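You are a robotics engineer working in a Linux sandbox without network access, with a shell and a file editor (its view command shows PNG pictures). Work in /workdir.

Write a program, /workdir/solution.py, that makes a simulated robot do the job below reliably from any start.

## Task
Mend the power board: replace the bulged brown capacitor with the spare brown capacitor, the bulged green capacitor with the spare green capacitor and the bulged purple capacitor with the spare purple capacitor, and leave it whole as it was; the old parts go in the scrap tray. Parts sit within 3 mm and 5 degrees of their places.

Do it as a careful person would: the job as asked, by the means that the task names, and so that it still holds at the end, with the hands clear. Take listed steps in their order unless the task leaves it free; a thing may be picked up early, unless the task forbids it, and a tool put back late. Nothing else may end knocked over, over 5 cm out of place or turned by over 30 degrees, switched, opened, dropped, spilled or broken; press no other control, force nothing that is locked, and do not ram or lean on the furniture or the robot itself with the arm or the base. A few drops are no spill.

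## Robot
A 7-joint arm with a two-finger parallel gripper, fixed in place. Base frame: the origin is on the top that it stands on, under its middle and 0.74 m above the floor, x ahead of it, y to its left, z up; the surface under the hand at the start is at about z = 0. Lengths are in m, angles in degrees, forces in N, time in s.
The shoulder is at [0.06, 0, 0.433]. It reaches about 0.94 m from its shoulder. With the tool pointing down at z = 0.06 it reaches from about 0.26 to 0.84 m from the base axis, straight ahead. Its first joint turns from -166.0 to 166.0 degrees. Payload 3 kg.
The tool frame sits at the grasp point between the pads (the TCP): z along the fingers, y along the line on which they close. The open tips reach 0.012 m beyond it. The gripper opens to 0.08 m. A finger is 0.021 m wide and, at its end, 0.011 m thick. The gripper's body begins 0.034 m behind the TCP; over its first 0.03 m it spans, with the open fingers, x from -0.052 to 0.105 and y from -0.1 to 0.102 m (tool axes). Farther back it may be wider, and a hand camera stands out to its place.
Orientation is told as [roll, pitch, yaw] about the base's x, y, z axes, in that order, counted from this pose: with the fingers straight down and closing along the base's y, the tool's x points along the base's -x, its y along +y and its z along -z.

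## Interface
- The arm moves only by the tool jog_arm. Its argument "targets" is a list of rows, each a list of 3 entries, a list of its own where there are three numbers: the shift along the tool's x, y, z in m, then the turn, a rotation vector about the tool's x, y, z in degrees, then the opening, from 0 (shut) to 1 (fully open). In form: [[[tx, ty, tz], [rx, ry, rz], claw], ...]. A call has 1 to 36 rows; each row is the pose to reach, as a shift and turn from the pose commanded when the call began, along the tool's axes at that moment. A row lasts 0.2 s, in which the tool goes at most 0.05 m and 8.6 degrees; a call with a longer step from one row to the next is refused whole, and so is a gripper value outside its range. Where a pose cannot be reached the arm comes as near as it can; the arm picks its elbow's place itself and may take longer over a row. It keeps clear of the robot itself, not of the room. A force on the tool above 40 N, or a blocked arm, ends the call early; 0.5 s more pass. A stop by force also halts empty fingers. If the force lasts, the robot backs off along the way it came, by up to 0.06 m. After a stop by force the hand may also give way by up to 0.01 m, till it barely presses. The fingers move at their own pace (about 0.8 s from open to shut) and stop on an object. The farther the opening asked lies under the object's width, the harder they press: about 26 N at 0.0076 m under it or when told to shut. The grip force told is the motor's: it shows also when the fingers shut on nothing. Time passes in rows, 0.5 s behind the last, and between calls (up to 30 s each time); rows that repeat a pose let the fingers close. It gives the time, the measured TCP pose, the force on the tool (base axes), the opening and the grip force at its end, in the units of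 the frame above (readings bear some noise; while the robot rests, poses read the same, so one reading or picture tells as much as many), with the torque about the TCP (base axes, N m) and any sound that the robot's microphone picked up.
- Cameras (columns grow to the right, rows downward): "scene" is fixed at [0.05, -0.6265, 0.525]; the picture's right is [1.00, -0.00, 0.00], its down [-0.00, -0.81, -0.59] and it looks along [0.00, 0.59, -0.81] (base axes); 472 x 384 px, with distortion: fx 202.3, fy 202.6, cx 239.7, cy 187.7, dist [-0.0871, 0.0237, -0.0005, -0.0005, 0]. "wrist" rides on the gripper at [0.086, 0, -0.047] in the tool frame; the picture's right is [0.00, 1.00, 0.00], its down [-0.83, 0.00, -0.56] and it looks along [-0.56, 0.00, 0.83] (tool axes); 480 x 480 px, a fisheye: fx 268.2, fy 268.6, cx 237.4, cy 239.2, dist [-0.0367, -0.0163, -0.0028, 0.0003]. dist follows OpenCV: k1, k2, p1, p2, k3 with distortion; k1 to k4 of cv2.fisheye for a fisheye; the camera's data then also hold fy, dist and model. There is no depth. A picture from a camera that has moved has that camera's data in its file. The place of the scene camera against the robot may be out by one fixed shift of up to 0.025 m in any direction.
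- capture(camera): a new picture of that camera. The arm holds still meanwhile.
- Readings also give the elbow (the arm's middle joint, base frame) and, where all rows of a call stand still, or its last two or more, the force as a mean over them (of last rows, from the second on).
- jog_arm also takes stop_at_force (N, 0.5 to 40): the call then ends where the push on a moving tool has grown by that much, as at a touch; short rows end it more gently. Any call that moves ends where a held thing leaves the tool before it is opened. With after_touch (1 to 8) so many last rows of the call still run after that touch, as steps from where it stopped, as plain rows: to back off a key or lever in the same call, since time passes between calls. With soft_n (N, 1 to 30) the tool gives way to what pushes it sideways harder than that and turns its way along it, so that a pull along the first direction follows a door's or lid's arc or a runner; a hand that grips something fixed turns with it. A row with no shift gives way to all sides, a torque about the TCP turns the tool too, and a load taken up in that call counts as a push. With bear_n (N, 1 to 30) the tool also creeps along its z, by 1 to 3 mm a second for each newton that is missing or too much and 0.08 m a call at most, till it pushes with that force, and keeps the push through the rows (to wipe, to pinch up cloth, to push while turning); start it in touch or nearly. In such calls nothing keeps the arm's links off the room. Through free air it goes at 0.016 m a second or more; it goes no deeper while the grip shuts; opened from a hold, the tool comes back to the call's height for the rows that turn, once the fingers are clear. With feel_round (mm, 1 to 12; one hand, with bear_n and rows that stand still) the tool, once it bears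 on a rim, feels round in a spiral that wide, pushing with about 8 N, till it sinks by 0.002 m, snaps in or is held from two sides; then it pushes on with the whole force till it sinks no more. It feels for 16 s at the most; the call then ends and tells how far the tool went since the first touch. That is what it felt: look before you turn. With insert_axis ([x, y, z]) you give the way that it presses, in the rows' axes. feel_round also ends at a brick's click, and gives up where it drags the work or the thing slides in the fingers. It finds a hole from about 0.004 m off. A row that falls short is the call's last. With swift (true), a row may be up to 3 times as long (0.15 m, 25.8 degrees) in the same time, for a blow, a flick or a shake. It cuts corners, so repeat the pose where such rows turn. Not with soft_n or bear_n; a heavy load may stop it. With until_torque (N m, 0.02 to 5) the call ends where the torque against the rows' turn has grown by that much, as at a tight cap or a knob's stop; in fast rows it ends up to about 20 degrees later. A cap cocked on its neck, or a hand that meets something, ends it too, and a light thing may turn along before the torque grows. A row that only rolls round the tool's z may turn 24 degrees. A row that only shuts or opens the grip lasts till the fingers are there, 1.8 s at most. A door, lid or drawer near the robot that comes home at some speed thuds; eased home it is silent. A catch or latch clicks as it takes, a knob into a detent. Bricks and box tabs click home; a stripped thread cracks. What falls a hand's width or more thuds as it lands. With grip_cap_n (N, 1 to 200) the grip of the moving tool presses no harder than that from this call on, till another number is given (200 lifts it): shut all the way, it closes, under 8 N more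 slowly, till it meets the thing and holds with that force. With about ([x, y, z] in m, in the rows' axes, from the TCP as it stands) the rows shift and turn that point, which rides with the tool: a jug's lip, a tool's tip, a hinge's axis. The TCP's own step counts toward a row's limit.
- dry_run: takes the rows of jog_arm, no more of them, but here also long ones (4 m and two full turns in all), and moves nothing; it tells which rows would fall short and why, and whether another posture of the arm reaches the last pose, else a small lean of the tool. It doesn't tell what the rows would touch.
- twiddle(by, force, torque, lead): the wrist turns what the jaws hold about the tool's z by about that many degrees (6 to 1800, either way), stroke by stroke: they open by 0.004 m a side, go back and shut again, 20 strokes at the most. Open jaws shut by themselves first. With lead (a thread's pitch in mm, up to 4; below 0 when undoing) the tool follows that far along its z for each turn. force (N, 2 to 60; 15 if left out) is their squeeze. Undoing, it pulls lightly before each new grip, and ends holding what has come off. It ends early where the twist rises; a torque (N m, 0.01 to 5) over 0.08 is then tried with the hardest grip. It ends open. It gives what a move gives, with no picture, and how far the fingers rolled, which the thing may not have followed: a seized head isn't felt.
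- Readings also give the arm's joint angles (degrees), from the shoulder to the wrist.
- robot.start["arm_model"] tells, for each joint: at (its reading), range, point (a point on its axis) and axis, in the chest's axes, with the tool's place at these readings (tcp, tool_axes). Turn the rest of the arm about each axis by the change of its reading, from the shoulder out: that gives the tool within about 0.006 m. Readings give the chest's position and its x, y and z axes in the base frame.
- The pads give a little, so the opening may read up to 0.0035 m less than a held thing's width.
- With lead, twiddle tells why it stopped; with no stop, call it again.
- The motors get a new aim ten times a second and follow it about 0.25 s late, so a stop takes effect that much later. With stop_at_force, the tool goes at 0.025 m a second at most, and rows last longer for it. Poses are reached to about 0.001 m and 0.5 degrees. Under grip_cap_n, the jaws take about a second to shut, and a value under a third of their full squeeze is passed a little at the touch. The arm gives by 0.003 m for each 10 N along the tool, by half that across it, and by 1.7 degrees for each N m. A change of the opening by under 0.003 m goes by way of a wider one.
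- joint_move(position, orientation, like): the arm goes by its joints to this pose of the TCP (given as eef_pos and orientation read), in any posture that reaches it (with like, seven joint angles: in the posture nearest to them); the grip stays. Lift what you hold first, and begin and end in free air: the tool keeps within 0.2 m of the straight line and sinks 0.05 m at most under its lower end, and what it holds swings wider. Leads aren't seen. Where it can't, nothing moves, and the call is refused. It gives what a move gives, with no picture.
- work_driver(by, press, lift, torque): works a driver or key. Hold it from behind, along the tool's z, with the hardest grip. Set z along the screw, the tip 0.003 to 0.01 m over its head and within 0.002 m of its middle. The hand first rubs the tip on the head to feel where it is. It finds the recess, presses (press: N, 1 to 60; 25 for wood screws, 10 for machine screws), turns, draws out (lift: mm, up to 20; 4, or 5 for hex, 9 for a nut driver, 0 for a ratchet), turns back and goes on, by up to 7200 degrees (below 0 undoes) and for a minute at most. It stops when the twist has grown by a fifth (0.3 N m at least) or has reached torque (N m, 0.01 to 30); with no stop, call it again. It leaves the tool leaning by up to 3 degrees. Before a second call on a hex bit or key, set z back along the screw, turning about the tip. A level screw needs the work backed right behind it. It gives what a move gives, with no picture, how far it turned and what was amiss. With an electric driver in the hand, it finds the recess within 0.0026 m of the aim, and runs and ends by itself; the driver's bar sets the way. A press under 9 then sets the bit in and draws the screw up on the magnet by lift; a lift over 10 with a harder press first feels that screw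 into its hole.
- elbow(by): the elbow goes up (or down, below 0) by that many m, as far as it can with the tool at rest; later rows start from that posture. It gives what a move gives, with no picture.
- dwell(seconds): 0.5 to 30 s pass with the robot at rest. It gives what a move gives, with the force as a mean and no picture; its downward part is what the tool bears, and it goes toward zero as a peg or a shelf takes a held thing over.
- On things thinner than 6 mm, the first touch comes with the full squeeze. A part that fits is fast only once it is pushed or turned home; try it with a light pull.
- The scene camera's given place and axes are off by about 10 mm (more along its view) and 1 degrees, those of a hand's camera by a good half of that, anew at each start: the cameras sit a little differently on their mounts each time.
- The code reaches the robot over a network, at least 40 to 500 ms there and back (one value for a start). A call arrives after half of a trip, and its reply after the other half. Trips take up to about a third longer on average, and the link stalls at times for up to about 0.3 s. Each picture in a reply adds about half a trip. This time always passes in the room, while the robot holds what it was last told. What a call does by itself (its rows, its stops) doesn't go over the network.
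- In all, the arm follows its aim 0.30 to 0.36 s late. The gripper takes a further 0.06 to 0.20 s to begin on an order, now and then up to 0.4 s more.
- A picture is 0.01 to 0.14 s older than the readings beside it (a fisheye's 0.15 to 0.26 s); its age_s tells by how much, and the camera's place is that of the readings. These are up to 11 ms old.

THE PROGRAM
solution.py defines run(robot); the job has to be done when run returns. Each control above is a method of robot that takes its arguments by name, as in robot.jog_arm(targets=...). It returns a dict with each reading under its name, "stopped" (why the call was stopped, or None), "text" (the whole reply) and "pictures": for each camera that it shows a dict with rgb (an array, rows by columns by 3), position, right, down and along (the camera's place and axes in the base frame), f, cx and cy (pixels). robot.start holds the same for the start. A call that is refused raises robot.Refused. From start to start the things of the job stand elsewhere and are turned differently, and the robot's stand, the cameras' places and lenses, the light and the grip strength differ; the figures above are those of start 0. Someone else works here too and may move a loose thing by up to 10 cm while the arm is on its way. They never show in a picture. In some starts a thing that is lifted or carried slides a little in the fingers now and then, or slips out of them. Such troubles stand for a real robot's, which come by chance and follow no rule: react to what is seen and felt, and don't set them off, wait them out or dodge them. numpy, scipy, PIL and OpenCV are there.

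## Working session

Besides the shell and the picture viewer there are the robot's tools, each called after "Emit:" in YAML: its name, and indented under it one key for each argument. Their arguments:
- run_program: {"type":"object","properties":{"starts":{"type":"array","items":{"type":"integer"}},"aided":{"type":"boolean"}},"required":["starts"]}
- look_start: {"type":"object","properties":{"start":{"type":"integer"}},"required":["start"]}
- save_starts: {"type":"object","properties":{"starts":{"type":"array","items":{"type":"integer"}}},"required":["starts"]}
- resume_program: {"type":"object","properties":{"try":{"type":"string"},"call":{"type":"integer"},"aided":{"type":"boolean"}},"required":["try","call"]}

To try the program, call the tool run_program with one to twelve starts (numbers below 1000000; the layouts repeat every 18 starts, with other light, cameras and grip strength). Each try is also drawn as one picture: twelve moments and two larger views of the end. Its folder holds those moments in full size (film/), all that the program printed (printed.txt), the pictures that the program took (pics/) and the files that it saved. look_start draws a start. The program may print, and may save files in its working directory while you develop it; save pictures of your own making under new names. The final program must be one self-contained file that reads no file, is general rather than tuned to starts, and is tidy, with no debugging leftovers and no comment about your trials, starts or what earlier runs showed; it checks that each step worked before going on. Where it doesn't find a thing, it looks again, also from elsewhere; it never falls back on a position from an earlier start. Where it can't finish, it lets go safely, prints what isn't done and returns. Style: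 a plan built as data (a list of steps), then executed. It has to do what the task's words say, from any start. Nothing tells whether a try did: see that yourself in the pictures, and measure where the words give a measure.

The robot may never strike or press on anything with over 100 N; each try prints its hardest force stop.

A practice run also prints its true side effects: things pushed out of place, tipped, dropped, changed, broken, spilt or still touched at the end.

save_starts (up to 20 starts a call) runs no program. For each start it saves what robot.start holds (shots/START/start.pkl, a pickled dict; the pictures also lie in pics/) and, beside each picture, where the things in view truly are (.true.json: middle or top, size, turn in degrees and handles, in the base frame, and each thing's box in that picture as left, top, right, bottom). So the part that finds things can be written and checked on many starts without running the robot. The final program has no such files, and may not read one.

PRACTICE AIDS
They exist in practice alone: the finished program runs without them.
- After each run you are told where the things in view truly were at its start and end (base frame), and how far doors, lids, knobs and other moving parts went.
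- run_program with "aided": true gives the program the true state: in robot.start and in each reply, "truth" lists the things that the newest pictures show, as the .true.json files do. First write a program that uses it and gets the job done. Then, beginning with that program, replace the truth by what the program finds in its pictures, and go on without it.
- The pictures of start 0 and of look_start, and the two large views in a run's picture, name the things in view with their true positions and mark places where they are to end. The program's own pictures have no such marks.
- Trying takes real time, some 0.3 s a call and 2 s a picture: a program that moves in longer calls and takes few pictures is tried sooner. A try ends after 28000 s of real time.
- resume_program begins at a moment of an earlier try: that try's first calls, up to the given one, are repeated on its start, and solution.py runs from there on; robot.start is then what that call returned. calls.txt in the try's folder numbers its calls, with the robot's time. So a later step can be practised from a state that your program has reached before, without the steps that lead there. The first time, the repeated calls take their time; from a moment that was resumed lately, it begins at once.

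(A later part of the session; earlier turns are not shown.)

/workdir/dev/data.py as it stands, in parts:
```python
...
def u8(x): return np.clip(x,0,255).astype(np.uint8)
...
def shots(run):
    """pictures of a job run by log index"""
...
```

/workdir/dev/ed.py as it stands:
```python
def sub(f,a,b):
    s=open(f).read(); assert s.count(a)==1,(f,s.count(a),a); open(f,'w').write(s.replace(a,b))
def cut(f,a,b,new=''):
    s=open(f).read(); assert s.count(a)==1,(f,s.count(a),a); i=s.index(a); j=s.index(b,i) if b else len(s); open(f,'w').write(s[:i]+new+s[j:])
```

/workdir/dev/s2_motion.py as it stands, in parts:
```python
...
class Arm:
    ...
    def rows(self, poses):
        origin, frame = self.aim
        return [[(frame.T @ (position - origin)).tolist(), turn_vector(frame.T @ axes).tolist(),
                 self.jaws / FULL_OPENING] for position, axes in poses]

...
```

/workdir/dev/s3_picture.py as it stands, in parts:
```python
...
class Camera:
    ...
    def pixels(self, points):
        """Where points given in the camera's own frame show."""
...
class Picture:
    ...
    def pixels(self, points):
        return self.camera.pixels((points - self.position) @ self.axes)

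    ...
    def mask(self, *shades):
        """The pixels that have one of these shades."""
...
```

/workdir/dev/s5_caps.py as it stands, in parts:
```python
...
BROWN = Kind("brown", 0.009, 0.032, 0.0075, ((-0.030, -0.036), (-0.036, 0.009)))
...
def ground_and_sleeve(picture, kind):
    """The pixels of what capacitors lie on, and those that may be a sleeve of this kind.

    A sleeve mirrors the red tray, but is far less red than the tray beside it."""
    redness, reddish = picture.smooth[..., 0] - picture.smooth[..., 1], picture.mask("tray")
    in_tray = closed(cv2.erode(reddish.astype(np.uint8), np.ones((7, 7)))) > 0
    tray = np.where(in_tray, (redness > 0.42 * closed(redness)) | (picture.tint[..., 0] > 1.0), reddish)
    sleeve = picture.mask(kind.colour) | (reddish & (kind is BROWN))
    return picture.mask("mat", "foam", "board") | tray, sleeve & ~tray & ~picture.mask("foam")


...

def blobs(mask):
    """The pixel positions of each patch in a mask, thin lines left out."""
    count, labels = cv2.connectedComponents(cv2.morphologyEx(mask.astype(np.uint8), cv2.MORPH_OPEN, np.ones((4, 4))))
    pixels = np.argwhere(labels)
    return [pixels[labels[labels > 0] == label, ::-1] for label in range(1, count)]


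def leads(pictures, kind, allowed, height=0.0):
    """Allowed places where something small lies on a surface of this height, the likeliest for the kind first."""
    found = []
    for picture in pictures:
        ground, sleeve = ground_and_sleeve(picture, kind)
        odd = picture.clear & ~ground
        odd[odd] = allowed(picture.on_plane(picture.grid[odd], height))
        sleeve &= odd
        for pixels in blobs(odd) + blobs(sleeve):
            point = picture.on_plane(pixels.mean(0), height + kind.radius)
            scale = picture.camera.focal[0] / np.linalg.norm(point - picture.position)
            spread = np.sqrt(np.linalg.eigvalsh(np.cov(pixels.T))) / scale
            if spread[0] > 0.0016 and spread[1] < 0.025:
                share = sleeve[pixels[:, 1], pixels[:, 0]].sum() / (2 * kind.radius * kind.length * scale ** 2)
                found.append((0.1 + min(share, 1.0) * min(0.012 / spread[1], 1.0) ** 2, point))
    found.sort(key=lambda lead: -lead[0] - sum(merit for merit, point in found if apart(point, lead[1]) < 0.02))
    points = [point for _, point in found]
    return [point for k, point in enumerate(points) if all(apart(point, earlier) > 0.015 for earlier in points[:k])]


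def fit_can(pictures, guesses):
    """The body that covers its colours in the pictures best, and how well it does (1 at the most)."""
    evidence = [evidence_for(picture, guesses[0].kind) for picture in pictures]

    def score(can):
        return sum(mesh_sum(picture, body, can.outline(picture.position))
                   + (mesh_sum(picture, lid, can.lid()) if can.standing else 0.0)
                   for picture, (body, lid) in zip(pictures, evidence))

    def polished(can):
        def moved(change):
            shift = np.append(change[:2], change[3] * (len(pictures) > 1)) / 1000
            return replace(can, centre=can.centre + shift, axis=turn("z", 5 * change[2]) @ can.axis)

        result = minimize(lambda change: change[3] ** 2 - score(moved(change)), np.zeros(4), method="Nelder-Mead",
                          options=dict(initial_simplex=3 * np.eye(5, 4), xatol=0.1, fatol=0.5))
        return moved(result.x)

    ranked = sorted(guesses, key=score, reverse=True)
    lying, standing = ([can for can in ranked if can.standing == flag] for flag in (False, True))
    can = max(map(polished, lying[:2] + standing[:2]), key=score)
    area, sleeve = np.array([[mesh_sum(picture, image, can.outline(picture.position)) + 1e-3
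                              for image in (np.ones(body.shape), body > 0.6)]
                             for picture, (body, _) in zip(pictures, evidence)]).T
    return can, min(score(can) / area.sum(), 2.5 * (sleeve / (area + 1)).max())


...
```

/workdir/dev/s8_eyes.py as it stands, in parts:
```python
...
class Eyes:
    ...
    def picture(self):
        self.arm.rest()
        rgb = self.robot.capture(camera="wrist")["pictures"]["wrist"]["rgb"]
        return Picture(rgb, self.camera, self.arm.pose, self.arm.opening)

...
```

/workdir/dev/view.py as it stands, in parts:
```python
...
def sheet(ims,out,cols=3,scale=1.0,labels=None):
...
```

View /workdir/v/a.png

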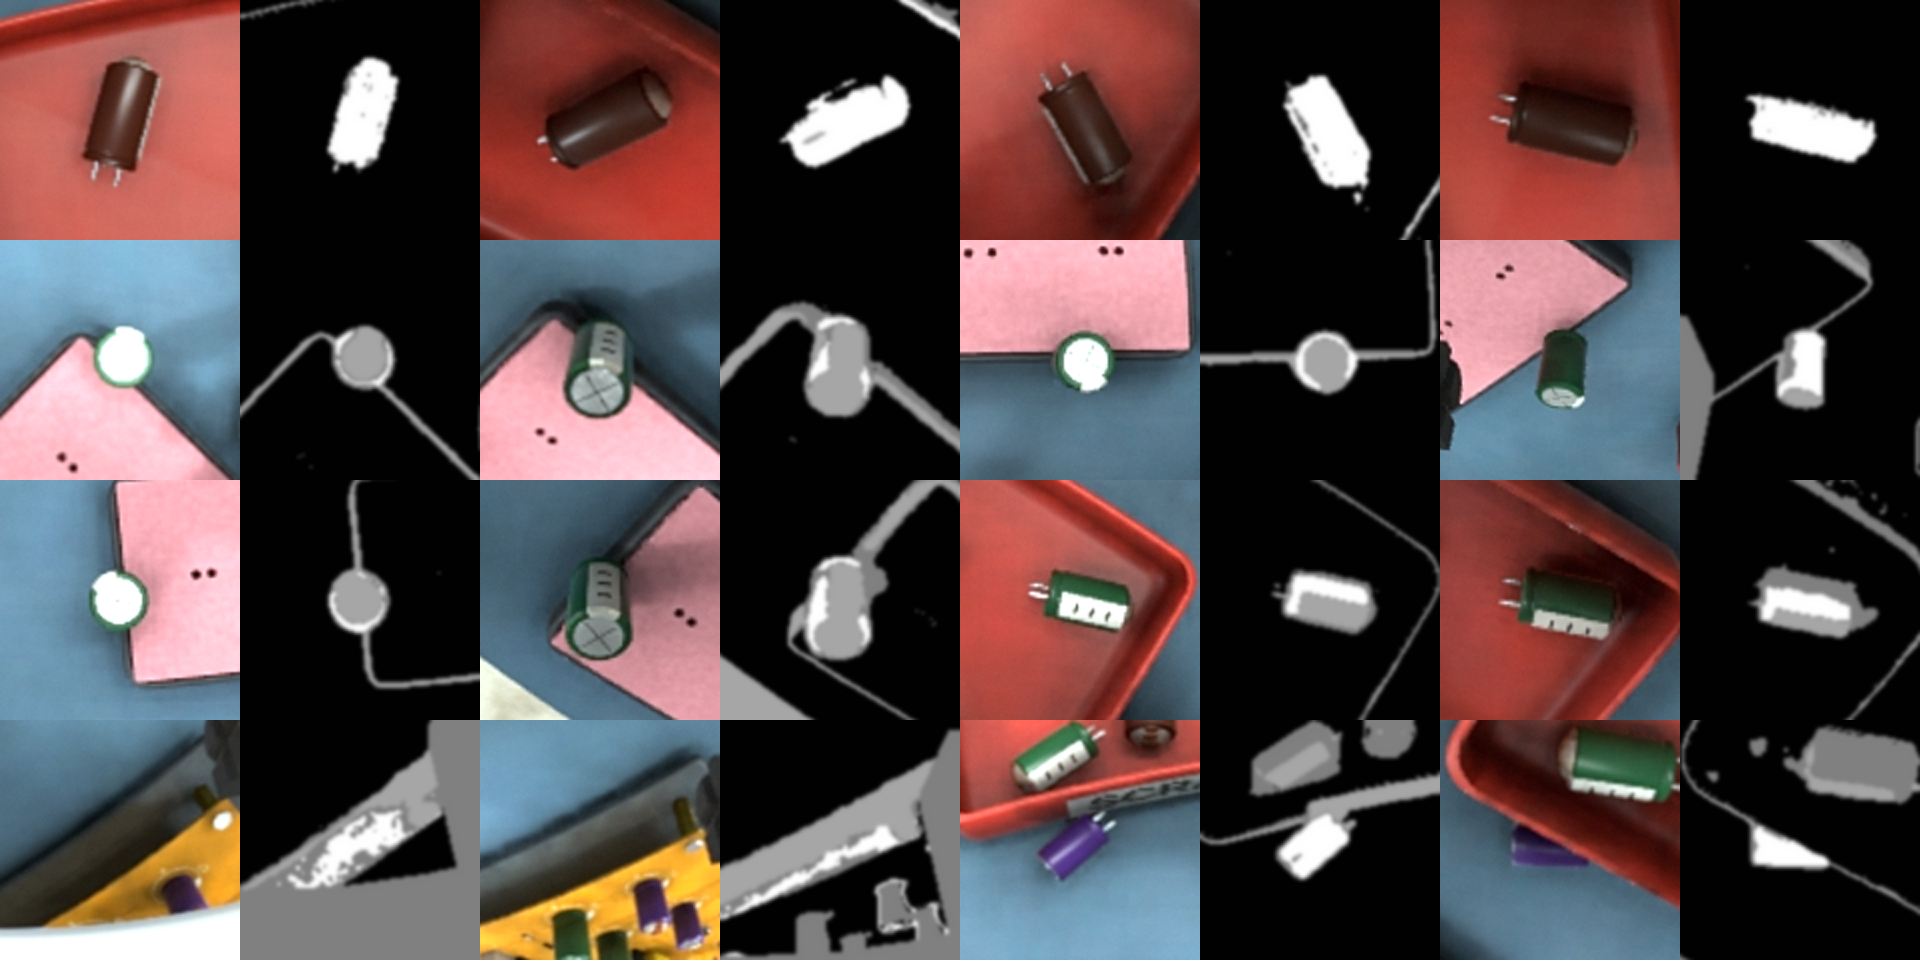

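```bash
cd /workdir/dev; python - <<'E'
from ed import *
sub('s5_caps.py','''    sleeve = picture.mask(kind.colour) | (reddish & (kind is BROWN))
''','''    sleeve = picture.mask("brown", "tray") & (picture.tint.sum(-1) > 0) if kind is BROWN else picture.mask(kind.colour)
''')
sub('s5_caps.py','''def blobs(mask):
    """The pixel positions of each patch in a mask, thin lines left out."""
    count, labels = cv2.connectedComponents(cv2.morphologyEx(mask.astype(np.uint8), cv2.MORPH_OPEN, np.ones((4, 4))))
''','''def blobs(mask, width=4):
    """The pixel positions of each patch in a mask, lines thinner than `width` left out."""
    count, labels = cv2.connectedComponents(cv2.morphologyEx(mask.astype(np.uint8), cv2.MORPH_OPEN, np.ones((width, width))))
''')
sub('s5_caps.py',"blobs(odd) + blobs(sleeve)","blobs(odd) + blobs(odd, 12) + blobs(sleeve)")
sub('s5_caps.py',"2.5 * (sleeve / (area + 1)).max())","(4 if can.standing else 2.5) * (sleeve / (area + 1)).max())")
E
time python evins.py
```

```text
bulged brown 25 true [0.57 0.59 0.61 0.61 0.62 0.63 0.64 0.64] median 0.67 err 2.4 not first 0 false [0.71 0.71 0.61 0.17 0.12 0.08 0.08 0.04]
bulged green 22 true [0.4  0.48 0.5  0.56 0.59 0.6  0.61 0.63] median 0.665 err 1.5 not first 0 false [0. 0. 0. 0. 0. 0. 0. 0.]
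bulged purple 26 true [0.07 0.35 0.5  0.61 0.63 0.64 0.65 0.66] median 0.69 err 1.9 not first 1 false [0.81 0.8  0.   0.   0.   0.   0.   0.  ]
spare brown 29 true [0.53 0.59 0.68 0.71 0.72 0.74 0.74 0.77] median 0.81 err 2.5 not first 0 false [0.18 0.12 0.07 0.07 0.06 0.05 0.05 0.  ]
spare green 32 true [0.49 0.53 0.56 0.58 0.64 0.64 0.64 0.64] median 0.765 err 2.4 not first 0 false [0. 0. 0. 0. 0. 0. 0. 0.]
spare purple 41 true [0.4  0.57 0.67 0.71 0.73 0.73 0.76 0.77] median 0.82 err 2.8 not first 1 false [0.7  0.64 0.59 0.   0.   0.   0.   0.  ]
('032_start4', 127, 'bulged', 'brown', True, [(0.67, 1.8, 2, array([568.,  41.,  11.])), (0.71, 112.1, 2, array([466.,  87.,   7.]))])
('035_start12', 440, 'spare', 'purple', True, [(0.4, 3.5, 2, array([ 451., -310.,    9.])), (0.7, 71.4, 2, array([ 496., -252.,    9.])), (-0.11, 61.0, 2, array([ 511., -289.,   14.])), (0.0, 27.6, 2, array([ 466., -285.,   13.]))])
('035_start2', 578, 'bulged', 'purple', True, [(0.07, 0.9, 2, array([576.,  49.,   8.])), (-0.05, 41.2, 2, array([570.,  89.,   9.])), (0.0, 26.5, 2, array([551.,  52.,  10.]))])
('040_start13', 154, 'spare', 'purple', True, [(0.82, 2.6, 2, array([458., 368.,   6.])), (0.64, 83.2, 2, array([400., 427.,   9.])), (0.0, 125.6, 2, array([570., 310.,   7.])), (-0.8, 64.6, 2, array([396., 345.,   1.]))])
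('040_start16', 155, 'spare', 'purple', True, [(0.59, 152.1, 1, array([546., 177.,  11.])), (0.67, 2.5, 2, array([681., 101.,   7.]))])
('041_start18', 654, 'bulged', 'purple', True, [(0.61, 1.3, 2, array([ 167., -581.,   10.])), (0.81, 128.5, 2, array([  58., -650.,    8.])), (-0.01, 40.7, 2, array([ 188., -547.,   15.])), (-0.62, 132.5, 2, array([ 117., -458.,    7.]))])
('041_start20', 557, 'bulged', 'purple', True, [(0.35, 2.0, 2, array([596.,  66.,   9.])), (0.0, 50.2, 2, array([548.,  62.,  11.])), (-0.25, 30.9, 2, array([585.,  37.,   6.])), (-0.82, 61.0, 2, array([610.,   5.,   5.]))])
('041_start22', 128, 'bulged', 'brown', True, [(0.61, 1.9, 2, array([570.,  42.,  11.])), (0.71, 113.3, 2, array([466.,  86.,   8.])), (0.0, 96.6, 1, array([625., -36.,  29.])), (-0.0, 141.1, 2, array([639., -80.,  16.]))])
('041_start25', 218, 'bulged', 'brown', False, [(0.61, 1000.0, 2, array([701., -47.,   9.])), (-0.46, 1000.0, 2, array([545.,  -4.,   3.]))])
('041_start30', 284, 'bulged', 'green', True, [(0.4, 1.5, 2, array([ 573., -277.,   12.])), (-0.1, 74.8, 2, array([ 500., -257.,   14.]))])
('041_start30', 406, 'bulged', 'purple', True, [(0.8, 109.4, 2, array([ 430., -351.,    7.])), (0.77, 2.0, 2, array([ 529., -310.,    9.])), (-0.06, 52.4, 2, array([ 504., -264.,   15.])), (0.0, 51.9, 2, array([ 573., -278.,   14.]))])
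real	0m55.177s
user	1m47.711s
sys	0m1.221s
```

```bash
cd /workdir/dev; python - <<'E'
from ed import *
sub('s5_caps.py','''    sleeve = picture.mask("brown", "tray") & (picture.tint.sum(-1) > 0) if kind is BROWN else picture.mask(kind.colour)
    return picture.mask("mat", "foam", "board") | tray, sleeve & ~tray & ~picture.mask("foam")
''','''    sleeve = picture.mask(kind.colour)
    if kind is BROWN:
        sleeve = (sleeve | reddish) & (picture.tint.sum(-1) > 0) & ~tray
    return picture.mask("mat", "foam", "board") | (tray & ~sleeve), sleeve & ~picture.mask("foam")
''')
E
time python evins.py | head -7; python tr.py 041_start18 -q | cut -c1-200 | sed -n '/take_out_old (green)/,$p'
```

```text
bulged brown 25 true [0.57 0.59 0.61 0.61 0.62 0.63 0.64 0.64] median 0.67 err 2.4 not first 0 false [0.71 0.71 0.61 0.17 0.12 0.08 0.08 0.04]
bulged green 22 true [0.4  0.48 0.5  0.56 0.59 0.6  0.61 0.63] median 0.665 err 1.5 not first 0 false [0. 0. 0. 0. 0. 0. 0. 0.]
bulged purple 26 true [0.57 0.63 0.71 0.71 0.72 0.72 0.73 0.74] median 0.755 err 1.7 not first 0 false [0.81 0.8  0.   0.   0.   0.   0.   0.  ]
spare brown 29 true [0.53 0.59 0.68 0.71 0.72 0.74 0.74 0.77] median 0.81 err 2.5 not first 0 false [0.18 0.12 0.07 0.07 0.06 0.05 0.05 0.  ]
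spare green 32 true [0.49 0.53 0.56 0.58 0.64 0.64 0.64 0.64] median 0.765 err 2.4 not first 0 false [0. 0. 0. 0. 0. 0. 0. 0.]
spare purple 41 true [0.4  0.57 0.67 0.71 0.73 0.73 0.76 0.77] median 0.82 err 2.8 not first 1 false [0.75 0.7  0.67 0.   0.   0.   0.   0.  ]
('032_start4', 127, 'bulged', 'brown', True, [(0.67, 1.8, 2, array([568.,  41.,  11.])), (0.71, 112.1, 2, array([466.,  87.,   7.]))])
229 == take_out_old (green)
231   dry: would fall short: row 1 (row 1: joint 5, 7 at its end (1 is at the shoulder); short by 0.101 m and 133.0 degrees; another posture of the arm reaches t
240   c182 t283 jog_a  [ 136.  -356.9   64. ] [ 0  0 62] F [-0.1 -0.1 -0.2] op14.9 pop 
244     find_holes ([ 136.  -356.7   29.8] 0.902)
245 == scrap_old (green)
256 == inspect ((bulged green) [ 169. -507.   31.])
266     fit_can (can(green [ 186.3 -511.    11.7] -14) 0.724)
268 >>> Done: put the bulged green capacitor in the scrap tray
269 == take_spare (green)
270 == pick_up ((spare green))
278     fit_can (can(green [  83.3 -523.1    8.3] -24) 0.771)
283 == stand_spare_up (green)
284 == lay_at_edge ()
295 == take_by_top ((spare green))
296 == find_stripe ((spare green))
308     fit_can (can(green [ -78.6 -318.9    8. ] -179) 0.533)
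309     stripe_of [  16.9 -736.3  676.4]
311   dry: would fall short: row 1 (row 1: joint 1, 7 at its end (1 is at the shoulder); short by 0.06 m and 108.0 degrees; another posture of the arm reaches th
320     fit_can (can(green [ -78.  -319.3    8. ] -179) 0.53)
329     locate_grip (grip([-3.7  0.2 -4. ] l0.3 r47.4) 0.539)
330     find_roll (grip([-3.7  0.2 -4. ] l0.3 r40.8) 0.856)
331 == turn_spare_for_socket (green)
332 == stand_in_foam ()
337     find_holes ([ -27.4 -593.6   13. ] 0.344)
338     find_holes ([ -27.6 -593.4   13. ] 0.251)
339     find_holes ([ -38.4 -633.9   13. ] 0.252)
340     find_holes ([ -38.5 -633.9   13. ] 0.191)
341     find_holes ([ -17.1 -552.7   13. ] 0.254)
342     find_holes ([ -17.3 -552.9   13. ] 0.379)
343 == plug (foam ((0 0) (-0.04 0)) (0 180))
349     locate_grip (grip([-3.7  0.2 -4. ] l-0.4 r40.8) 0.452)
350     find_roll (grip([-3.7  0.2 -4. ] l-0.4 r40.7) 0.894)
354     locate_grip (grip([-3.7  0.2 -4. ] l-0.5 r40.7) 0.455)
355     find_roll (grip([-3.7  0.2 -4. ] l-0.5 r40.8) 0.886)
356     find_holes ([ -38.6 -632.6   13. ] 0.298)
357 >>> the holes for the green capacitor do not show
358 == recover ()
361 == take_spare (green)
362 == stand_spare_up (green)
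363 == turn_spare_for_socket (green)
364 == stand_in_foam ()
369     find_holes ([ -27.7 -593.    13. ] 0.293)
370     find_holes ([ -27.8 -593.1   13. ] 0.208)
371     find_holes ([ -38.3 -632.8   13. ] 0.242)
372     find_holes ([ -38.6 -632.8   13. ] 0.187)
373     find_holes ([ -17.2 -552.2   13. ] 0.212)
374     find_holes ([ -17.4 -552.4   13. ] 0.298)
375 == plug (foam ((0 0) (-0.04 0)) (0 180))
381     locate_grip (grip([-3.7  0.2 -4. ] l-0.5 r40.8) 0.451)
382     find_roll (grip([-3.7  0.2 -4. ] l-0.5 r40.8) 0.874)
386     locate_grip (grip([-3.7  0.2 -4. ] l-0.7 r40.8) 0.457)
387     find_roll (grip([-3.7  0.2 -4. ] l-0.7 r40.8) 0.873)
388     find_holes ([ -38.5 -632.7   13. ] 0.324)
389 >>> the holes for the green capacitor do not show
390 == recover ()
393 == take_spare (green)
394 == stand_spare_up (green)
395 == turn_spare_for_socket (green)
396 == stand_in_foam ()
401     find_holes ([ -27.9 -592.9   13. ] 0.306)
402     find_holes ([ -28.1 -593.1   13. ] 0.222)
403     find_holes ([ -38.2 -632.9   13. ] 0.247)
404     find_holes ([ -38.3 -632.9   13. ] 0.193)
405     find_holes ([ -17.4 -552.2   13. ] 0.215)
406     find_holes ([ -17.5 -552.3   13. ] 0.309)
407 == plug (foam ((0 0) (-0.04 0)) (0 180))
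413     locate_grip (grip([-3.7  0.2 -4. ] l-0.7 r40.8) 0.453)
414     find_roll (grip([-3.7  0.2 -4. ] l-0.7 r40.9) 0.876)
418     locate_grip (grip([-3.7  0.2 -4. ] l-0.7 r40.9) 0.457)
419     find_roll (grip([-3.7  0.2 -4. ] l-0.7 r40.9) 0.883)
420     find_holes ([ -38.5 -632.5   13. ] 0.253)
421 >>> the holes for the green capacitor do not show
422 == recover ()
425 == take_spare (green)
426 == stand_spare_up (green)
427 == turn_spare_for_socket (green)
428 == stand_in_foam ()
433     find_holes ([ -28.  -593.2   13. ] 0.296)
434     find_holes ([ -27.8 -593.1   13. ] 0.219)
435     find_holes ([ -38.5 -633.    13. ] 0.236)
436     find_holes ([ -38.6 -633.    13. ] 0.182)
437     find_holes ([ -17.3 -552.4   13. ] 0.223)
438     find_holes ([ -17.2 -552.2   13. ] 0.319)
439 == plug (foam ((0 0) (-0.04 0)) (0 180))
445     locate_grip (grip([-3.7  0.2 -4. ] l-0.7 r40.9) 0.45)
446     find_roll (grip([-3.7  0.2 -4. ] l-0.7 r40.9) 0.881)
450     locate_grip (grip([-3.7  0.2 -4. ] l-0.7 r40.9) 0.456)
451     find_roll (grip([-3.7  0.2 -4. ] l-0.7 r41.0) 0.878)
452     find_holes ([ -38.6 -632.6   13. ] 0.347)
453 >>> the holes for the green capacitor do not show
454 == recover ()
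457 == take_spare (green)
458 == stand_spare_up (green)
459 == turn_spare_for_socket (green)
460 == stand_in_foam ()
465     find_holes ([ -27.7 -593.3   13. ] 0.305)
466     find_holes ([ -27.6 -593.2   13. ] 0.219)
467     find_holes ([ -38.3 -633.    13. ] 0.241)
468     find_holes ([ -38.4 -633.    13. ] 0.183)
469     find_holes ([ -17.  -552.5   13. ] 0.218)
470     find_holes ([ -17.  -552.5   13. ] 0.306)
471 == plug (foam ((0 0) (-0.04 0)) (0 180))
477     locate_grip (grip([-3.7  0.2 -4. ] l-0.6 r41.0) 0.448)
478     find_roll (grip([-3.7  0.2 -4. ] l-0.6 r40.9) 0.849)
482     locate_grip (grip([-3.7  0.2 -4. ] l-0.7 r40.9) 0.455)
483     find_roll (grip([-3.7  0.2 -4. ] l-0.7 r40.8) 0.857)
484     find_holes ([ -38.7 -632.6   13. ] 0.345)
485 >>> the holes for the green capacitor do not show
486 == recover ()
489 == take_spare (green)
490 == stand_spare_up (green)
491 == turn_spare_for_socket (green)
492 == stand_in_foam ()
497     find_holes ([ -27.6 -593.2   13. ] 0.295)
498     find_holes ([ -27.9 -593.2   13. ] 0.209)
499     find_holes ([ -38.5 -632.9   13. ] 0.21)
500     find_holes ([ -38.2 -632.9   13. ] 0.16)
501     find_holes ([ -16.7 -552.5   13. ] 0.222)
502     find_holes ([ -16.8 -552.6   13. ] 0.324)
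503 == plug (foam ((0 0) (-0.04 0)) (0 180))
509     locate_grip (grip([-3.7  0.2 -4. ] l-0.7 r40.8) 0.455)
510     find_roll (grip([-3.7  0.2 -4. ] l-0.7 r40.9) 0.859)
514     locate_grip (grip([-3.7  0.2 -4. ] l-0.7 r40.9) 0.459)
515     find_roll (grip([-3.7  0.2 -4. ] l-0.7 r40.9) 0.859)
516     find_holes ([ -39.  -632.6   13. ] 0.364)
517 == push_in (([ -40.8 -629.4   34. ] (3, 3)) foam)
524     locate_grip (grip([-3.7  0.2 -4. ] l-0.6 r40.9) 0.464)
525     find_roll (grip([-3.7  0.2 -4. ] l-0.6 r41.0) 0.863)
526     find_holes ([ -38.5 -632.7   13. ] 0.325)
527 >>> the holes for the green capacitor do not show
528 == recover ()
531 == take_spare (green)
532 == stand_spare_up (green)
533 == turn_spare_for_socket (green)
534 == stand_in_foam ()
539     find_holes ([ -27.7 -593.5   13. ] 0.308)
540     find_holes ([ -27.6 -593.3   13. ] 0.218)
541     find_holes ([ -38.3 -633.2   13. ] 0.249)
542     find_holes ([ -38.2 -633.2   13. ] 0.185)
543     find_holes ([ -17.2 -552.5   13. ] 0.236)
544     find_holes ([ -17.4 -552.7   13. ] 0.318)
545 == plug (foam ((0 0) (-0.04 0)) (0 180))
551     locate_grip (grip([-3.7  0.2 -4. ] l-0.8 r41.0) 0.455)
552     find_roll (grip([-3.7  0.2 -4. ] l-0.8 r40.8) 0.859)
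556     locate_grip (grip([-3.7  0.2 -4. ] l-0.8 r40.8) 0.46)
557     find_roll (grip([-3.7  0.2 -4. ] l-0.8 r40.9) 0.859)
558     find_holes ([ -38.5 -632.8   13. ] 0.362)
559 == push_in (([ -40.4 -629.5   34.1] (3, 3)) foam)
564 == pick_up ((spare green))
586     fit_can (can(green [ -38.9 -632.6   25.5] U) 0.45)
593     locate_grip (grip([-1.1  0.2 -2.9] l0.4 r149.9) 0.537)
594     find_roll (grip([-1.1  0.2 -2.9] l0.4 r150.1) 0.907)
595 == seat_spare (green)
596 == plug (board ((0.046 0.002)) (180))
604     locate_grip (grip([-1.1  0.2 -2.8] l0.5 r150.1) 0.464)
605     find_roll (grip([-1.1  0.2 -2.8] l0.5 r150.1) 0.913)
609     locate_grip (grip([-1.1  0.3 -2.8] l0.4 r150.1) 0.481)
610     find_roll (grip([-1.1  0.3 -2.8] l0.4 r150.2) 0.906)
611     find_holes ([ 135.5 -356.7   29.8] 0.923)
612 == push_in (([ 135.3 -357.8   52. ] (3, 3)) board)
615   c400 t587 jog_a {'bear_n': 10, 'feel_round': 3} [ 135.8 -357.5   51.8] [ 0  0 62] F [-0.7  0.1  0.7] op14.8 snap stopped in row 3: it sank and bears again, or is held from two sides; 
620     lid_at (0.000833 0.525)
626     stripe_of [-38.8 999.2   0. ]
627 >>> Done: seat the spare green capacitor
628 == take_out_old (purple)
630   dry: would fall short: row 1 (row 1: joint 5, 7 at its end (1 is at the shoulder); short by 0.081 m and 115.0 degrees; another posture of the arm reaches t
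639   c420 t618 jog_a  [  99.3 -392.3   62. ] [ 0  0 47] F [ 0.  -0.6 -0.5] op12.3 pop 
643     find_holes ([  99.  -391.9   29.8] 0.85)
644 == scrap_old (purple)
654 == inspect ((bulged purple) [ 154.9 -576.6   27. ])
664     fit_can (can(purple [ 166.8 -581.5   11.4] 152) 0.817)
666 >>> Done: put the bulged purple capacitor in the scrap tray
667 == take_spare (purple)
668 == pick_up ((spare purple))
676     fit_can (can(purple [  56.8 -650.5    7.2] 96) 0.69)
681 == stand_spare_up (purple)
682 == lay_at_edge ()
686 joint_move REFUSED it found no way there; nothing moved
687 joint_move REFUSED it found no way there; nothing moved
699 == take_by_top ((spare purple))
700 == find_stripe ((spare purple))
701   dry: would fall short: row 1 (row 1: joint 5, 7 at its end (1 is at the shoulder); short by 0.01 m and 46.0 degrees; another posture of the arm reaches the
715     fit_can (can(purple [ -79.9 -259.5    6.3] -179) 0.681)
716     stripe_of [  16.1 -974.6 -223.3]
718   dry: would fall short: row 1 (row 1: joint 1, 7 at its end (1 is at the shoulder); short by 0.061 m and 113.0 degrees; another posture of the arm reaches t
726     fit_can (can(purple [ -79.3 -260.1    6.3] -180) 0.734)
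735     locate_grip (grip([-5.7  0.3 -3.8] l1.2 r103.1) 0.525)
736     find_roll (grip([-5.7  0.3 -3.8] l1.2 r97.6) 0.881)
737 == turn_spare_for_socket (purple)
738 == stand_in_foam ()
746     find_holes ([ -28.2 -592.5   13. ] 0.317)
747     find_holes ([ -28.4 -592.8   13. ] 0.227)
748     find_holes ([ -39.3 -632.4   13. ] 0.22)
749     find_holes ([ -39.3 -632.4   13. ] 0.176)
750     find_holes ([ -17.3 -552.1   13. ] 0.276)
751     find_holes ([ -17. -552.   13.] 0.402)
752 == plug (foam ((0.04 0)) (0 180))
759     locate_grip (grip([-5.7  0.2 -3.8] l0.4 r97.6) 0.552)
760     find_roll (grip([-5.7  0.2 -3.8] l0.4 r97.1) 0.905)
764     locate_grip (grip([-5.7  0.2 -3.8] l0.3 r97.1) 0.541)
765     find_roll (grip([-5.7  0.2 -3.8] l0.3 r97.3) 0.904)
766     find_holes ([ -17.6 -551.8   13. ] 0.427)
767 == push_in (([ -23.2 -551.2   30.1] (3, 3)) foam)
774     locate_grip (grip([-5.7  0.2 -3.8] l0.5 r97.3) 0.532)
775     find_roll (grip([-5.7  0.2 -3.8] l0.5 r97.7) 0.907)
776     find_holes ([ -17.9 -551.5   13. ] 0.464)
777 == push_in (([ -25.1 -550.8   30.1] (3, 3)) foam)
784     locate_grip (grip([-5.7  0.3 -3.8] l0.5 r97.7) 0.529)
785     find_roll (grip([-5.7  0.3 -3.8] l0.5 r97.4) 0.899)
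786     find_holes ([ -17.8 -551.8   13. ] 0.487)
787 == push_in (([ -21.9 -551.5   30.1] (3, 3)) foam)
794     locate_grip (grip([-5.7  0.3 -3.8] l0.4 r97.4) 0.539)
795     find_roll (grip([-5.7  0.3 -3.8] l0.4 r97.5) 0.897)
796     find_holes ([ -17.1 -552.3   13. ] 0.466)
797 == push_in (([ -22.6 -550.2   30.1] (3, 3)) foam)
804     locate_grip (grip([-5.7  0.2 -3.8] l0.5 r97.5) 0.534)
805     find_roll (grip([-5.7  0.2 -3.8] l0.5 r97.3) 0.906)
806     find_holes ([ -16.6 -551.3   13. ] 0.489)
807 == push_in (([ -22.4 -552.3   30.1] (3, 3)) foam)
814     locate_grip (grip([-5.7  0.3 -3.8] l0.5 r97.3) 0.533)
815     find_roll (grip([-5.7  0.3 -3.8] l0.5 r97.4) 0.894)
816     find_holes ([ -16.8 -551.6   13. ] 0.482)
817 == push_in (([ -25.4 -550.7   30.1] (3, 3)) foam)
824     locate_grip (grip([-5.7  0.3 -3.8] l0.4 r97.4) 0.538)
825     find_roll (grip([-5.7  0.3 -3.8] l0.4 r97.2) 0.897)
826     find_holes ([ -17.1 -552.3   13. ] 0.473)
827 == push_in (([ -19.8 -552.2   30.2] (3, 3)) foam)
832 == put_down ()
842 >>> the legs of the spare purple capacitor do not go in
843 == recover ()
846 == take_spare (purple)
847 == pick_up ((spare purple))
848 == inspect ((spare purple) [ -73.4 -260.1   12.3])
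858     fit_can (can(purple [ -81.6 -259.2    6.6] 0) 0.821)
866     fit_can (can(purple [ -82.9 -259.4    6.6] 179) 0.752)
871 == stand_spare_up (purple)
872 == lay_at_edge ()
882 == take_by_top ((spare purple))
883 == find_stripe ((spare purple))
894     fit_can (can(purple [ -79.  -259.4    6.3] 179) 0.702)
895     stripe_of [ -10.9 -970.8 -239.8]
897   dry: would fall short: row 1 (row 1: joint 1, 7 at its end (1 is at the shoulder); short by 0.061 m and 112.0 degrees; another posture of the arm reaches t
905     fit_can (can(purple [ -77.7 -260.1    6.3] 180) 0.738)
914     locate_grip (grip([-5.8  0.3 -5.2] l1.1 r103.9) 0.523)
915     find_roll (grip([-5.8  0.3 -5.2] l1.1 r99.6) 0.926)
916 == turn_spare_for_socket (purple)
917 == stand_in_foam ()
925     find_holes ([ -28.  -593.3   13. ] 0.301)
926     find_holes ([ -28.1 -593.3   13. ] 0.218)
927     find_holes ([ -39.1 -632.9   13. ] 0.205)
928     find_holes ([ -39.1 -632.9   13. ] 0.167)
929     find_holes ([ -16.7 -552.6   13. ] 0.25)
930     find_holes ([ -17.  -552.6   13. ] 0.374)
931 == plug (foam ((0.04 0)) (0 180))
938     locate_grip (grip([-5.8  0.3 -5.2] l0.6 r99.6) 0.553)
939     find_roll (grip([-5.8  0.3 -5.2] l0.6 r100.0) 0.931)
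943     locate_grip (grip([-5.8  0.3 -5.2] l0.6 r100.0) 0.543)
944     find_roll (grip([-5.8  0.3 -5.2] l0.6 r99.9) 0.927)
945     find_holes ([ -16.8 -552.6   13. ] 0.435)
946 == push_in (([ -22.6 -552.4   28.7] (3, 3)) foam)
951 == pick_up ((spare purple))
964     fit_can (can(purple [ -16.1 -551.9   23.5] U) 0.742)
971     locate_grip (grip([ 0.5  0.1 -2.4] l0.3 r135.0) 0.545)
972     find_roll (grip([ 0.5  0.1 -2.4] l0.3 r134.4) 0.588)
973 == seat_spare (purple)
974 == plug (board ((0.08 -0.036)) (180))
980     locate_grip (grip([ 0.5  0.1 -2.3] l1.4 r134.4) 0.45)
981     find_roll (grip([ 0.5  0.1 -2.3] l1.4 r134.4) 0.573)
985     locate_grip (grip([ 0.5  0.1 -2.3] l1.6 r134.4) 0.448)
986     find_roll (grip([ 0.5  0.1 -2.3] l1.6 r134.3) 0.572)
987     find_holes ([  99.2 -391.6   29.8] 0.956)
988 == push_in (([  99.7 -391.4   48.5] (3, 3)) board)
991   c668 t997 jog_a {'bear_n': 10, 'feel_round': 3} [ 100.1 -392.    48.2] [ 0 -2 47] F [-0.5  0.5  0.9] op11.9 snap stopped in row 3: it sank and bears again, or is held from two sides; 
996     lid_at (0.000729 0.525)
1003     stripe_of [ 27.4 999.6   0. ]
1004 >>> Done: seat the spare purple capacitor
1005 == check_board ()
1021     lid_at (0.000603 0.592)
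1022     lid_at (0.000366 0.564)
1023     lid_at (2.77e-05 0.562)
1024 >>> Done: check the mended board
real	0m58.029s
user	1m53.313s
sys	0m1.236s
```

```bash
cd /workdir/dev; cat s6_hand.py; python tr.py 041_start18 752 832 | grep -v "locate_grip\|find_roll\|capture" | cut -c1-170;  python tr.py 041_start18 940 952 | cut -c1-170; python tr.py 041_start18 512 523 | cut -c1-170;  python tr.py 041_start18 555 564 | cut -c1-170
cat > t.py <<'E'
from data import *
S=shots('041_start18'); rows=[]
for i,pt in [(336,(-38.4,-633.9)),(353,(-38.6,-632.6)),(417,(-38.6,-632.6)),(555,(-38.6,-632.6)),(763,(-17.3,-552)),(773,(-17.3,-552)),(823,(-17.3,-552)),(942,(-17.3,-552))]:
    p=S[i]; c=p.pixels(np.array([*pt,13])/1000).astype(int); sl=np.s_[c[1]-60:c[1]+60,c[0]-60:c[0]+60]; rows.append(u8(p.rgb[sl]))
sheet(rows,'../v/a.png',4,4)
E
python t.py
```

```text
# --------------------------------------------------------------------------- tops, stripes and holes

@dataclass
class Grip:
    """How a capacitor stands in the fingers, in the tool frame: the middle of its top, its lean about the line
    on which they close, and the bearing of its stripe."""
    kind: Kind
    top: np.ndarray
    lean: float = 0.0
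    roll: float = 0.0
    measured: bool = False

    @property
    def axes(self):
        """Its own axes: x towards the stripe, z from the legs to the top."""
        return turn("y", self.lean) @ turn("z", self.roll) @ np.diag([1.0, -1.0, -1.0])

    def points(self, local):
        return self.top + local @ self.axes.T

    def tool_pose(self, foot, stripe):
        """The tool's pose that stands the body on `foot` with the stripe towards that heading."""
        axes = turn("z", stripe) @ self.axes.T
        return foot + self.kind.length * UP - axes @ self.top, axes


def step_across(picture, image, pixels):
    """How an image's values fall from a pixel inside a curve, which runs round its middle, to one outside."""
    normals = unit(np.gradient(pixels, axis=0)[:, ::-1] * [1, -1])
    normals *= np.sign((normals * (pixels - pixels.mean(0))).sum())
    return picture.read(image, pixels - normals) - picture.read(image, pixels + normals)


def lid_contrast(picture, pixels):
    """How clearly a metal top ends at this closed curve, from 0 to about 1."""
    whiteness = picture.whiteness
    inside = picture.read(whiteness, (pixels + pixels.mean(0)) / 2).mean()
    return np.sqrt(np.maximum(step_across(picture, whiteness, pixels), 0) / (inside + 25)).mean()


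def foot_contrast(picture, pixels):
    """How clearly the colour changes across this arc, from 0 to about 1."""
    change = np.linalg.norm(step_across(picture, np.sqrt(picture.smooth + 5), pixels), axis=1)
    return np.sqrt(change / 5).mean()


def best_of(score, grid, step):
    """The values that score best: the best of a grid, then polished."""
    start = np.array(max(grid, key=score), float)
    simplex = start + step * np.eye(len(start) + 1, len(start))
    return minimize(lambda values: -score(values), start, method="Nelder-Mead",
                    options=dict(initial_simplex=simplex, xatol=0.02, fatol=1e-4)).x


def cross_match(picture, grip, shift=0.0):
    """How well the dark lines on a held top agree with a cross at 45 degrees to the stripe (-1 to 1)."""
    radius = grip.kind.radius * LID
    middle, *arms = picture.pixels_on_tool(grip.points(np.vstack([np.zeros(3), circle(np.array([45, 135])) * radius])))
    arms = np.array(arms) - middle
    corner = np.round(middle).astype(int) - 25
    pixels = picture.grid[corner[1]:corner[1] + 51, corner[0]:corner[0] + 51].reshape(-1, 2)
    weights = np.clip((0.8 - np.linalg.norm((pixels - middle) @ np.linalg.inv(arms), axis=1)) / 0.15, 0, 1)
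    pixels, weights = pixels[weights > 0], weights[weights > 0]
    gaps = (pixels - middle - shift) @ unit(arms[:, ::-1] * [1, -1]).T
    lines = np.exp(-gaps ** 2 / 1.6).max(1)
    x, y = ((pixels - middle) / 20).T
    shading = np.column_stack([x * 0 + 1, x, y, x * x, x * y, y * y]) * weights[:, None]
    both = np.column_stack([lines, -picture.rgb[pixels[:, 1], pixels[:, 0]].sum(1)]) * weights[:, None]
    both -= shading @ np.linalg.lstsq(shading, both, rcond=None)[0]
    return float(unit(both[:, 0]) @ unit(both[:, 1]))


def locate_grip(pictures, expected):
    """The place and lean of a held capacitor from its top and the rim of its foot, and how clear the top's rim is.

    One camera tells no depth, so the top is taken to have slid along the fingers only."""
    kind = expected.kind
    lid = circle(np.arange(30, 331, 10)) * kind.radius * LID
    foot = circle(np.arange(-55, 56, 5)) * (kind.radius - FOOT_ROUNDING) - kind.length * UP

    def moved(values):
        return replace(expected, top=expected.top + np.array([0, *values[:2]]) / 1000, lean=expected.lean + values[3],
                       roll=expected.roll + 3 * values[4])

    def contrast(measure, points):
        return np.mean([measure(picture, picture.pixels_on_tool(points)) for picture in pictures])

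    def clarity(values):
        return contrast(lid_contrast, moved(values).points(lid * (1 + values[2] / 20)))

    def top_score(values):
        return (clarity(values) + 0.3 * np.mean([cross_match(picture, moved(values)) for picture in pictures])
                - 0.012 * np.sqrt(1 + (np.array(values[:4]) / [1.0, 2.0, 1.0, 2.0]) ** 2).sum())

    def whole_score(values):
        return top_score(values) + 0.5 * contrast(foot_contrast, replace(moved(values), roll=0.0).points(foot))

    first = best_of(top_score, lattice([0], np.arange(-10, 14, 0.5), [0], [0], np.arange(-12, 13, 4)).reshape(-1, 5), 0.7)
    values = best_of(whole_score, [[*first[:3], lean, first[4]] for lean in np.arange(-25, 25.1, 1)], 0.7)
    return replace(moved(values), roll=expected.roll), clarity(values)


def find_roll(pictures, grip):
    """The grip with its stripe's bearing made exact by the cross on the top, and how well the cross shows."""
    def score(values):
        turned = replace(grip, roll=grip.roll + values[0])
        return np.mean([cross_match(picture, turned, np.array(values[1:]) / 5) for picture in pictures])

    values = best_of(score, lattice(np.arange(-42, 43, 6), [0], [-5, 0, 5]).reshape(-1, 3), 2.0)
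    return replace(grip, roll=grip.roll + values[0]), score(values)


def lid_at(picture, kind, top):
    """For a capacitor that should stand with its top here: how far off the top shows and how clearly."""
    rim = circle(np.arange(0, 360, 10)) * kind.radius * LID

    def score(shift):
        return lid_contrast(picture, picture.pixels(top + np.append(shift, 0) / 1000 + rim))

    shift = best_of(score, lattice(*[np.arange(-6, 6.1, 1)] * 2).reshape(-1, 2), 0.5)
    return np.linalg.norm(shift) / 1000, score(shift)


def top_tint(pictures, kind, top):
    """The tint of a capacitor's top: grey on a sound one, rust red on a bulged one."""
    disc = top + circle(np.arange(0, 360, 30)) * np.array([0.15, 0.3, 0.45])[:, None, None] * kind.radius
    tints = [picture.sample(picture.tint, disc).mean((0, 1)) for picture in pictures if picture.shows(disc).all()]
    return np.median(tints, axis=0) if tints else np.full(2, np.nan)


def find_holes(picture, middle, heading, pitch):
    """The middle of a pair of holes near where it should be, and how dark they are (0 to about 1)."""
    red = np.log(picture.smooth[..., 0] + 10)
    darkness = cv2.GaussianBlur(cv2.morphologyEx(red, cv2.MORPH_BLACKHAT, np.ones((13, 13))), (0, 0), 1.2)
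    places = middle + lattice(*[np.arange(-25, 26) * 1e-4] * 2, [0.0]).reshape(-1, 3)
    holes = places + level(heading) * pitch / 2 * np.array([-1, 1])[:, None, None]
    scores = np.sqrt(picture.sample(darkness, holes).prod(0)) * picture.shows(holes).all(0)
    return places[scores.argmax()], scores.max()


752 == plug (foam ((0.04 0)) (0 180))
754   c506 t756 joint  [ -27.1 -576.   104. ] [  6   5 -49] F [-0.9 -1.3  0. ] op12.1  
755   c507 t758 joint  [ -24.  -552.    74.9] [ 0 -1 -8] F [ 0.6 -0.2 -1.3] op12.1  
761   c511 t763 jog_a {'stop_at_force': 6.0} [ -25.4 -552.5   52. ] [ 0  0 -8] F [0.8 0.5 0.3] op12.1  
766     find_holes ([ -17.6 -551.8   13. ] 0.427)
767 == push_in (([ -23.2 -551.2   30.1] (3, 3)) foam)
768   c514 t768 jog_a {'stop_at_force': 4.0} [ -22.8 -551.6   39.4] [ 0  0 -8] F [ 0.6 -0.4 -0.6] op12.1  
769   c515 t770 jog_a {'stop_at_force': 3.0} [ -23.7 -550.8   35.3] [ 0  0 -8] F [-0.4  0.5  0.1] op12.1  stopped in row 4: the force on the tool changed by as much as wa
770   c516 t771 jog_a  [ -23.2 -550.3   47.7] [ 0  0 -8] F [1.3 0.1 0.8] op12.1  
771   c517 t772 jog_a {'stop_at_force': 6.0} [ -22.4 -551.5   52.9] [ 0  0 -8] F [ 0.1 -0.1 -0.1] op12.1  
776     find_holes ([ -17.9 -551.5   13. ] 0.464)
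777 == push_in (([ -25.1 -550.8   30.1] (3, 3)) foam)
778   c520 t777 jog_a {'stop_at_force': 4.0} [ -24.7 -550.7   39.2] [ 0  0 -8] F [0.3 0.3 0.2] op12.1  
779   c521 t778 jog_a {'stop_at_force': 3.0} [ -25.  -551.1   36.1] [ 0  0 -8] F [-0.5 -1.3  1.3] op12.1  stopped in row 3: the force on the tool changed by as much as wa
780   c522 t780 jog_a  [ -25.8 -550.6   48.6] [ 0  0 -8] F [-0.1  0.5  0.5] op12.1  
781   c523 t782 jog_a {'stop_at_force': 6.0} [ -24.3 -550.8   52.7] [ 0  0 -7] F [-0.1  0.   0. ] op12.1  
786     find_holes ([ -17.8 -551.8   13. ] 0.487)
787 == push_in (([ -21.9 -551.5   30.1] (3, 3)) foam)
788   c526 t786 jog_a {'stop_at_force': 4.0} [ -21.7 -551.7   39. ] [ 0  0 -7] F [ 0.3 -0.9 -0.1] op12.1  
789   c527 t787 jog_a {'stop_at_force': 3.0} [ -21.9 -551.7   35.4] [ 0  0 -7] F [-0.2 -1.2  0.3] op12.1  stopped in row 3: the force on the tool changed by as much as wa
790   c528 t789 jog_a  [ -21.4 -552.    48.9] [ 0  0 -7] F [-0.1  0.5  0.5] op12.1  
791   c529 t791 jog_a {'stop_at_force': 6.0} [ -22.6 -551.4   53.6] [ 0 -1 -8] F [ 0.2  0.2 -1.2] op12.1  
796     find_holes ([ -17.1 -552.3   13. ] 0.466)
797 == push_in (([ -22.6 -550.2   30.1] (3, 3)) foam)
798   c532 t795 jog_a {'stop_at_force': 4.0} [ -21.9 -549.5   39.9] [ 0 -1 -8] F [-0.2  0.3 -0.2] op12.1  
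799   c533 t797 jog_a {'stop_at_force': 3.0} [ -21.8 -550.5   35.2] [ 0 -1 -8] F [ 0.2 -0.2 -0.6] op12.1  stopped in row 4: the force on the tool changed by as much as wa
800   c534 t799 jog_a  [ -21.7 -549.9   47.8] [ 0 -1 -8] F [-0.2  0.4 -0.9] op12.1  
801   c535 t800 jog_a {'stop_at_force': 6.0} [ -22.4 -551.6   53.9] [ 0  0 -8] F [ 0.7 -0.3 -0.2] op12.1  
806     find_holes ([ -16.6 -551.3   13. ] 0.489)
807 == push_in (([ -22.4 -552.3   30.1] (3, 3)) foam)
808   c538 t804 jog_a {'stop_at_force': 4.0} [ -22.4 -551.6   40.2] [ 0  0 -8] F [0.2 0.5 0. ] op12.1  
809   c539 t806 jog_a {'stop_at_force': 3.0} [ -22.3 -552.8   36. ] [ 0  0 -8] F [ 0.8 -0.1 -0.2] op12.1  stopped in row 4: the force on the tool changed by as much as wa
810   c540 t808 jog_a  [ -22.8 -551.7   48.7] [ 0  0 -8] F [-0.7 -0.1  0.7] op12.1  
811   c541 t809 jog_a {'stop_at_force': 6.0} [ -23.2 -549.3   53.4] [ 0  0 -8] F [ 1.6 -0.2 -0.5] op12.1  
816     find_holes ([ -16.8 -551.6   13. ] 0.482)
817 == push_in (([ -25.4 -550.7   30.1] (3, 3)) foam)
818   c544 t814 jog_a {'stop_at_force': 4.0} [ -26.  -549.6   40.5] [ 0  0 -8] F [0.8 0.7 0. ] op12.1  
819   c545 t815 jog_a {'stop_at_force': 3.0} [ -25.5 -549.5   35.8] [ 0  0 -8] F [0.  0.4 0.8] op12.1  stopped in row 4: the force on the tool changed by as much as was a
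820   c546 t817 jog_a  [ -24.8 -549.3   47.3] [ 0  0 -8] F [ 0.2 -0.2 -0.2] op12.1  
821   c547 t818 jog_a {'stop_at_force': 6.0} [ -21.7 -550.8   51.4] [ 0 -1 -8] F [ 0.3 -0.4 -0.4] op12.1  
826     find_holes ([ -17.1 -552.3   13. ] 0.473)
827 == push_in (([ -19.8 -552.2   30.2] (3, 3)) foam)
828   c550 t823 jog_a {'stop_at_force': 4.0} [ -19.5 -551.4   37.8] [ 0 -1 -8] F [ 0.2 -0.3  0.8] op12.1  
829   c551 t824 jog_a {'stop_at_force': 3.0} [ -19.7 -551.9   35.9] [ 0 -1 -8] F [-0.2 -0.2  0.7] op12.1  stopped in row 3: the force on the tool changed by as much as wa
830   c552 t826 jog_a  [ -19.1 -552.5   47.6] [ 0 -1 -8] F [-0.4 -0.1 -0.5] op12.1  
831   c553 t828 jog_a  [ -18.9 -551.8   93.3] [ 0 -1 -8] F [-0.4 -0.9 -0.3] op12.1  
832 == put_down ()
940   c633 t950 jog_a {'stop_at_force': 6.0} [ -23.5 -552.8   51.3] [ 0 -1 -6] F [-0.1  0.3  0.2] op12.0  
942   capture
943     locate_grip (grip([-5.8  0.3 -5.2] l0.6 r100.0) 0.543)
944     find_roll (grip([-5.8  0.3 -5.2] l0.6 r99.9) 0.927)
945     find_holes ([ -16.8 -552.6   13. ] 0.435)
946 == push_in (([ -22.6 -552.4   28.7] (3, 3)) foam)
947   c636 t954 jog_a {'stop_at_force': 4.0} [ -22.6 -552.2   37.5] [ 0 -1 -6] F [ 0.3 -0.3 -0.2] op12.0  
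948   c637 t956 jog_a {'stop_at_force': 3.0} [ -22.  -552.    28.8] [ 0 -1 -6] F [ 0.4 -1.   1.1] op12.0  stopped in row 4: the force on the tool changed by as much as wa
949   c638 t958 jog_a  [ -22.  -551.9   28.7] [ 0 -1 -6] F [0.1 0.7 0.1] op21.1  
950   c639 t960 jog_a  [ -23.4 -552.2   74.9] [ 0 -1 -6] F [-0.1  0.2 -0.3] op21.1  
951 == pick_up ((spare purple))
513   capture
514     locate_grip (grip([-3.7  0.2 -4. ] l-0.7 r40.9) 0.459)
515     find_roll (grip([-3.7  0.2 -4. ] l-0.7 r40.9) 0.859)
516     find_holes ([ -39.  -632.6   13. ] 0.364)
517 == push_in (([ -40.8 -629.4   34. ] (3, 3)) foam)
518   c337 t506 jog_a {'stop_at_force': 4.0} [ -41.9 -629.7   42.8] [  0   1 -64] F [ 0.4 -0.9  1. ] op15.1  
519   c338 t507 jog_a {'stop_at_force': 3.0} [ -42.  -629.7   39.8] [  0   1 -64] F [ 0.2  0.6 -0.8] op15.1  stopped in row 4: the force on the tool changed by as much as
520   c339 t509 jog_a  [ -41.8 -629.7   51.2] [  0   1 -64] F [ 0.7  0.2 -0.9] op15.1  
521   c340 t510 jog_a {'stop_at_force': 6.0} [ -40.3 -630.    55.4] [  0   1 -63] F [-0.2 -0.2  0.2] op15.1  
523   capture
555   capture
556     locate_grip (grip([-3.7  0.2 -4. ] l-0.8 r40.8) 0.46)
557     find_roll (grip([-3.7  0.2 -4. ] l-0.8 r40.9) 0.859)
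558     find_holes ([ -38.5 -632.8   13. ] 0.362)
559 == push_in (([ -40.4 -629.5   34.1] (3, 3)) foam)
560   c357 t533 jog_a {'stop_at_force': 4.0} [ -39.9 -629.8   42.8] [  0   0 -64] F [ 0.   0.4 -0.3] op15.1  
561   c358 t535 jog_a {'stop_at_force': 3.0} [ -40.3 -629.9   33.9] [  0   0 -64] F [0.  0.3 1.2] op15.1  stopped in row 4: the force on the tool changed by as much as wa
562   c359 t537 jog_a  [ -40.4 -630.    33.9] [  0   1 -64] F [-0.4  0.3  0.3] op24.0  
563   c360 t539 jog_a  [ -40.2 -630.2   77. ] [  0   1 -64] F [ 0.4 -0.1  0.3] op24.0  
564 == pick_up ((spare green))
```

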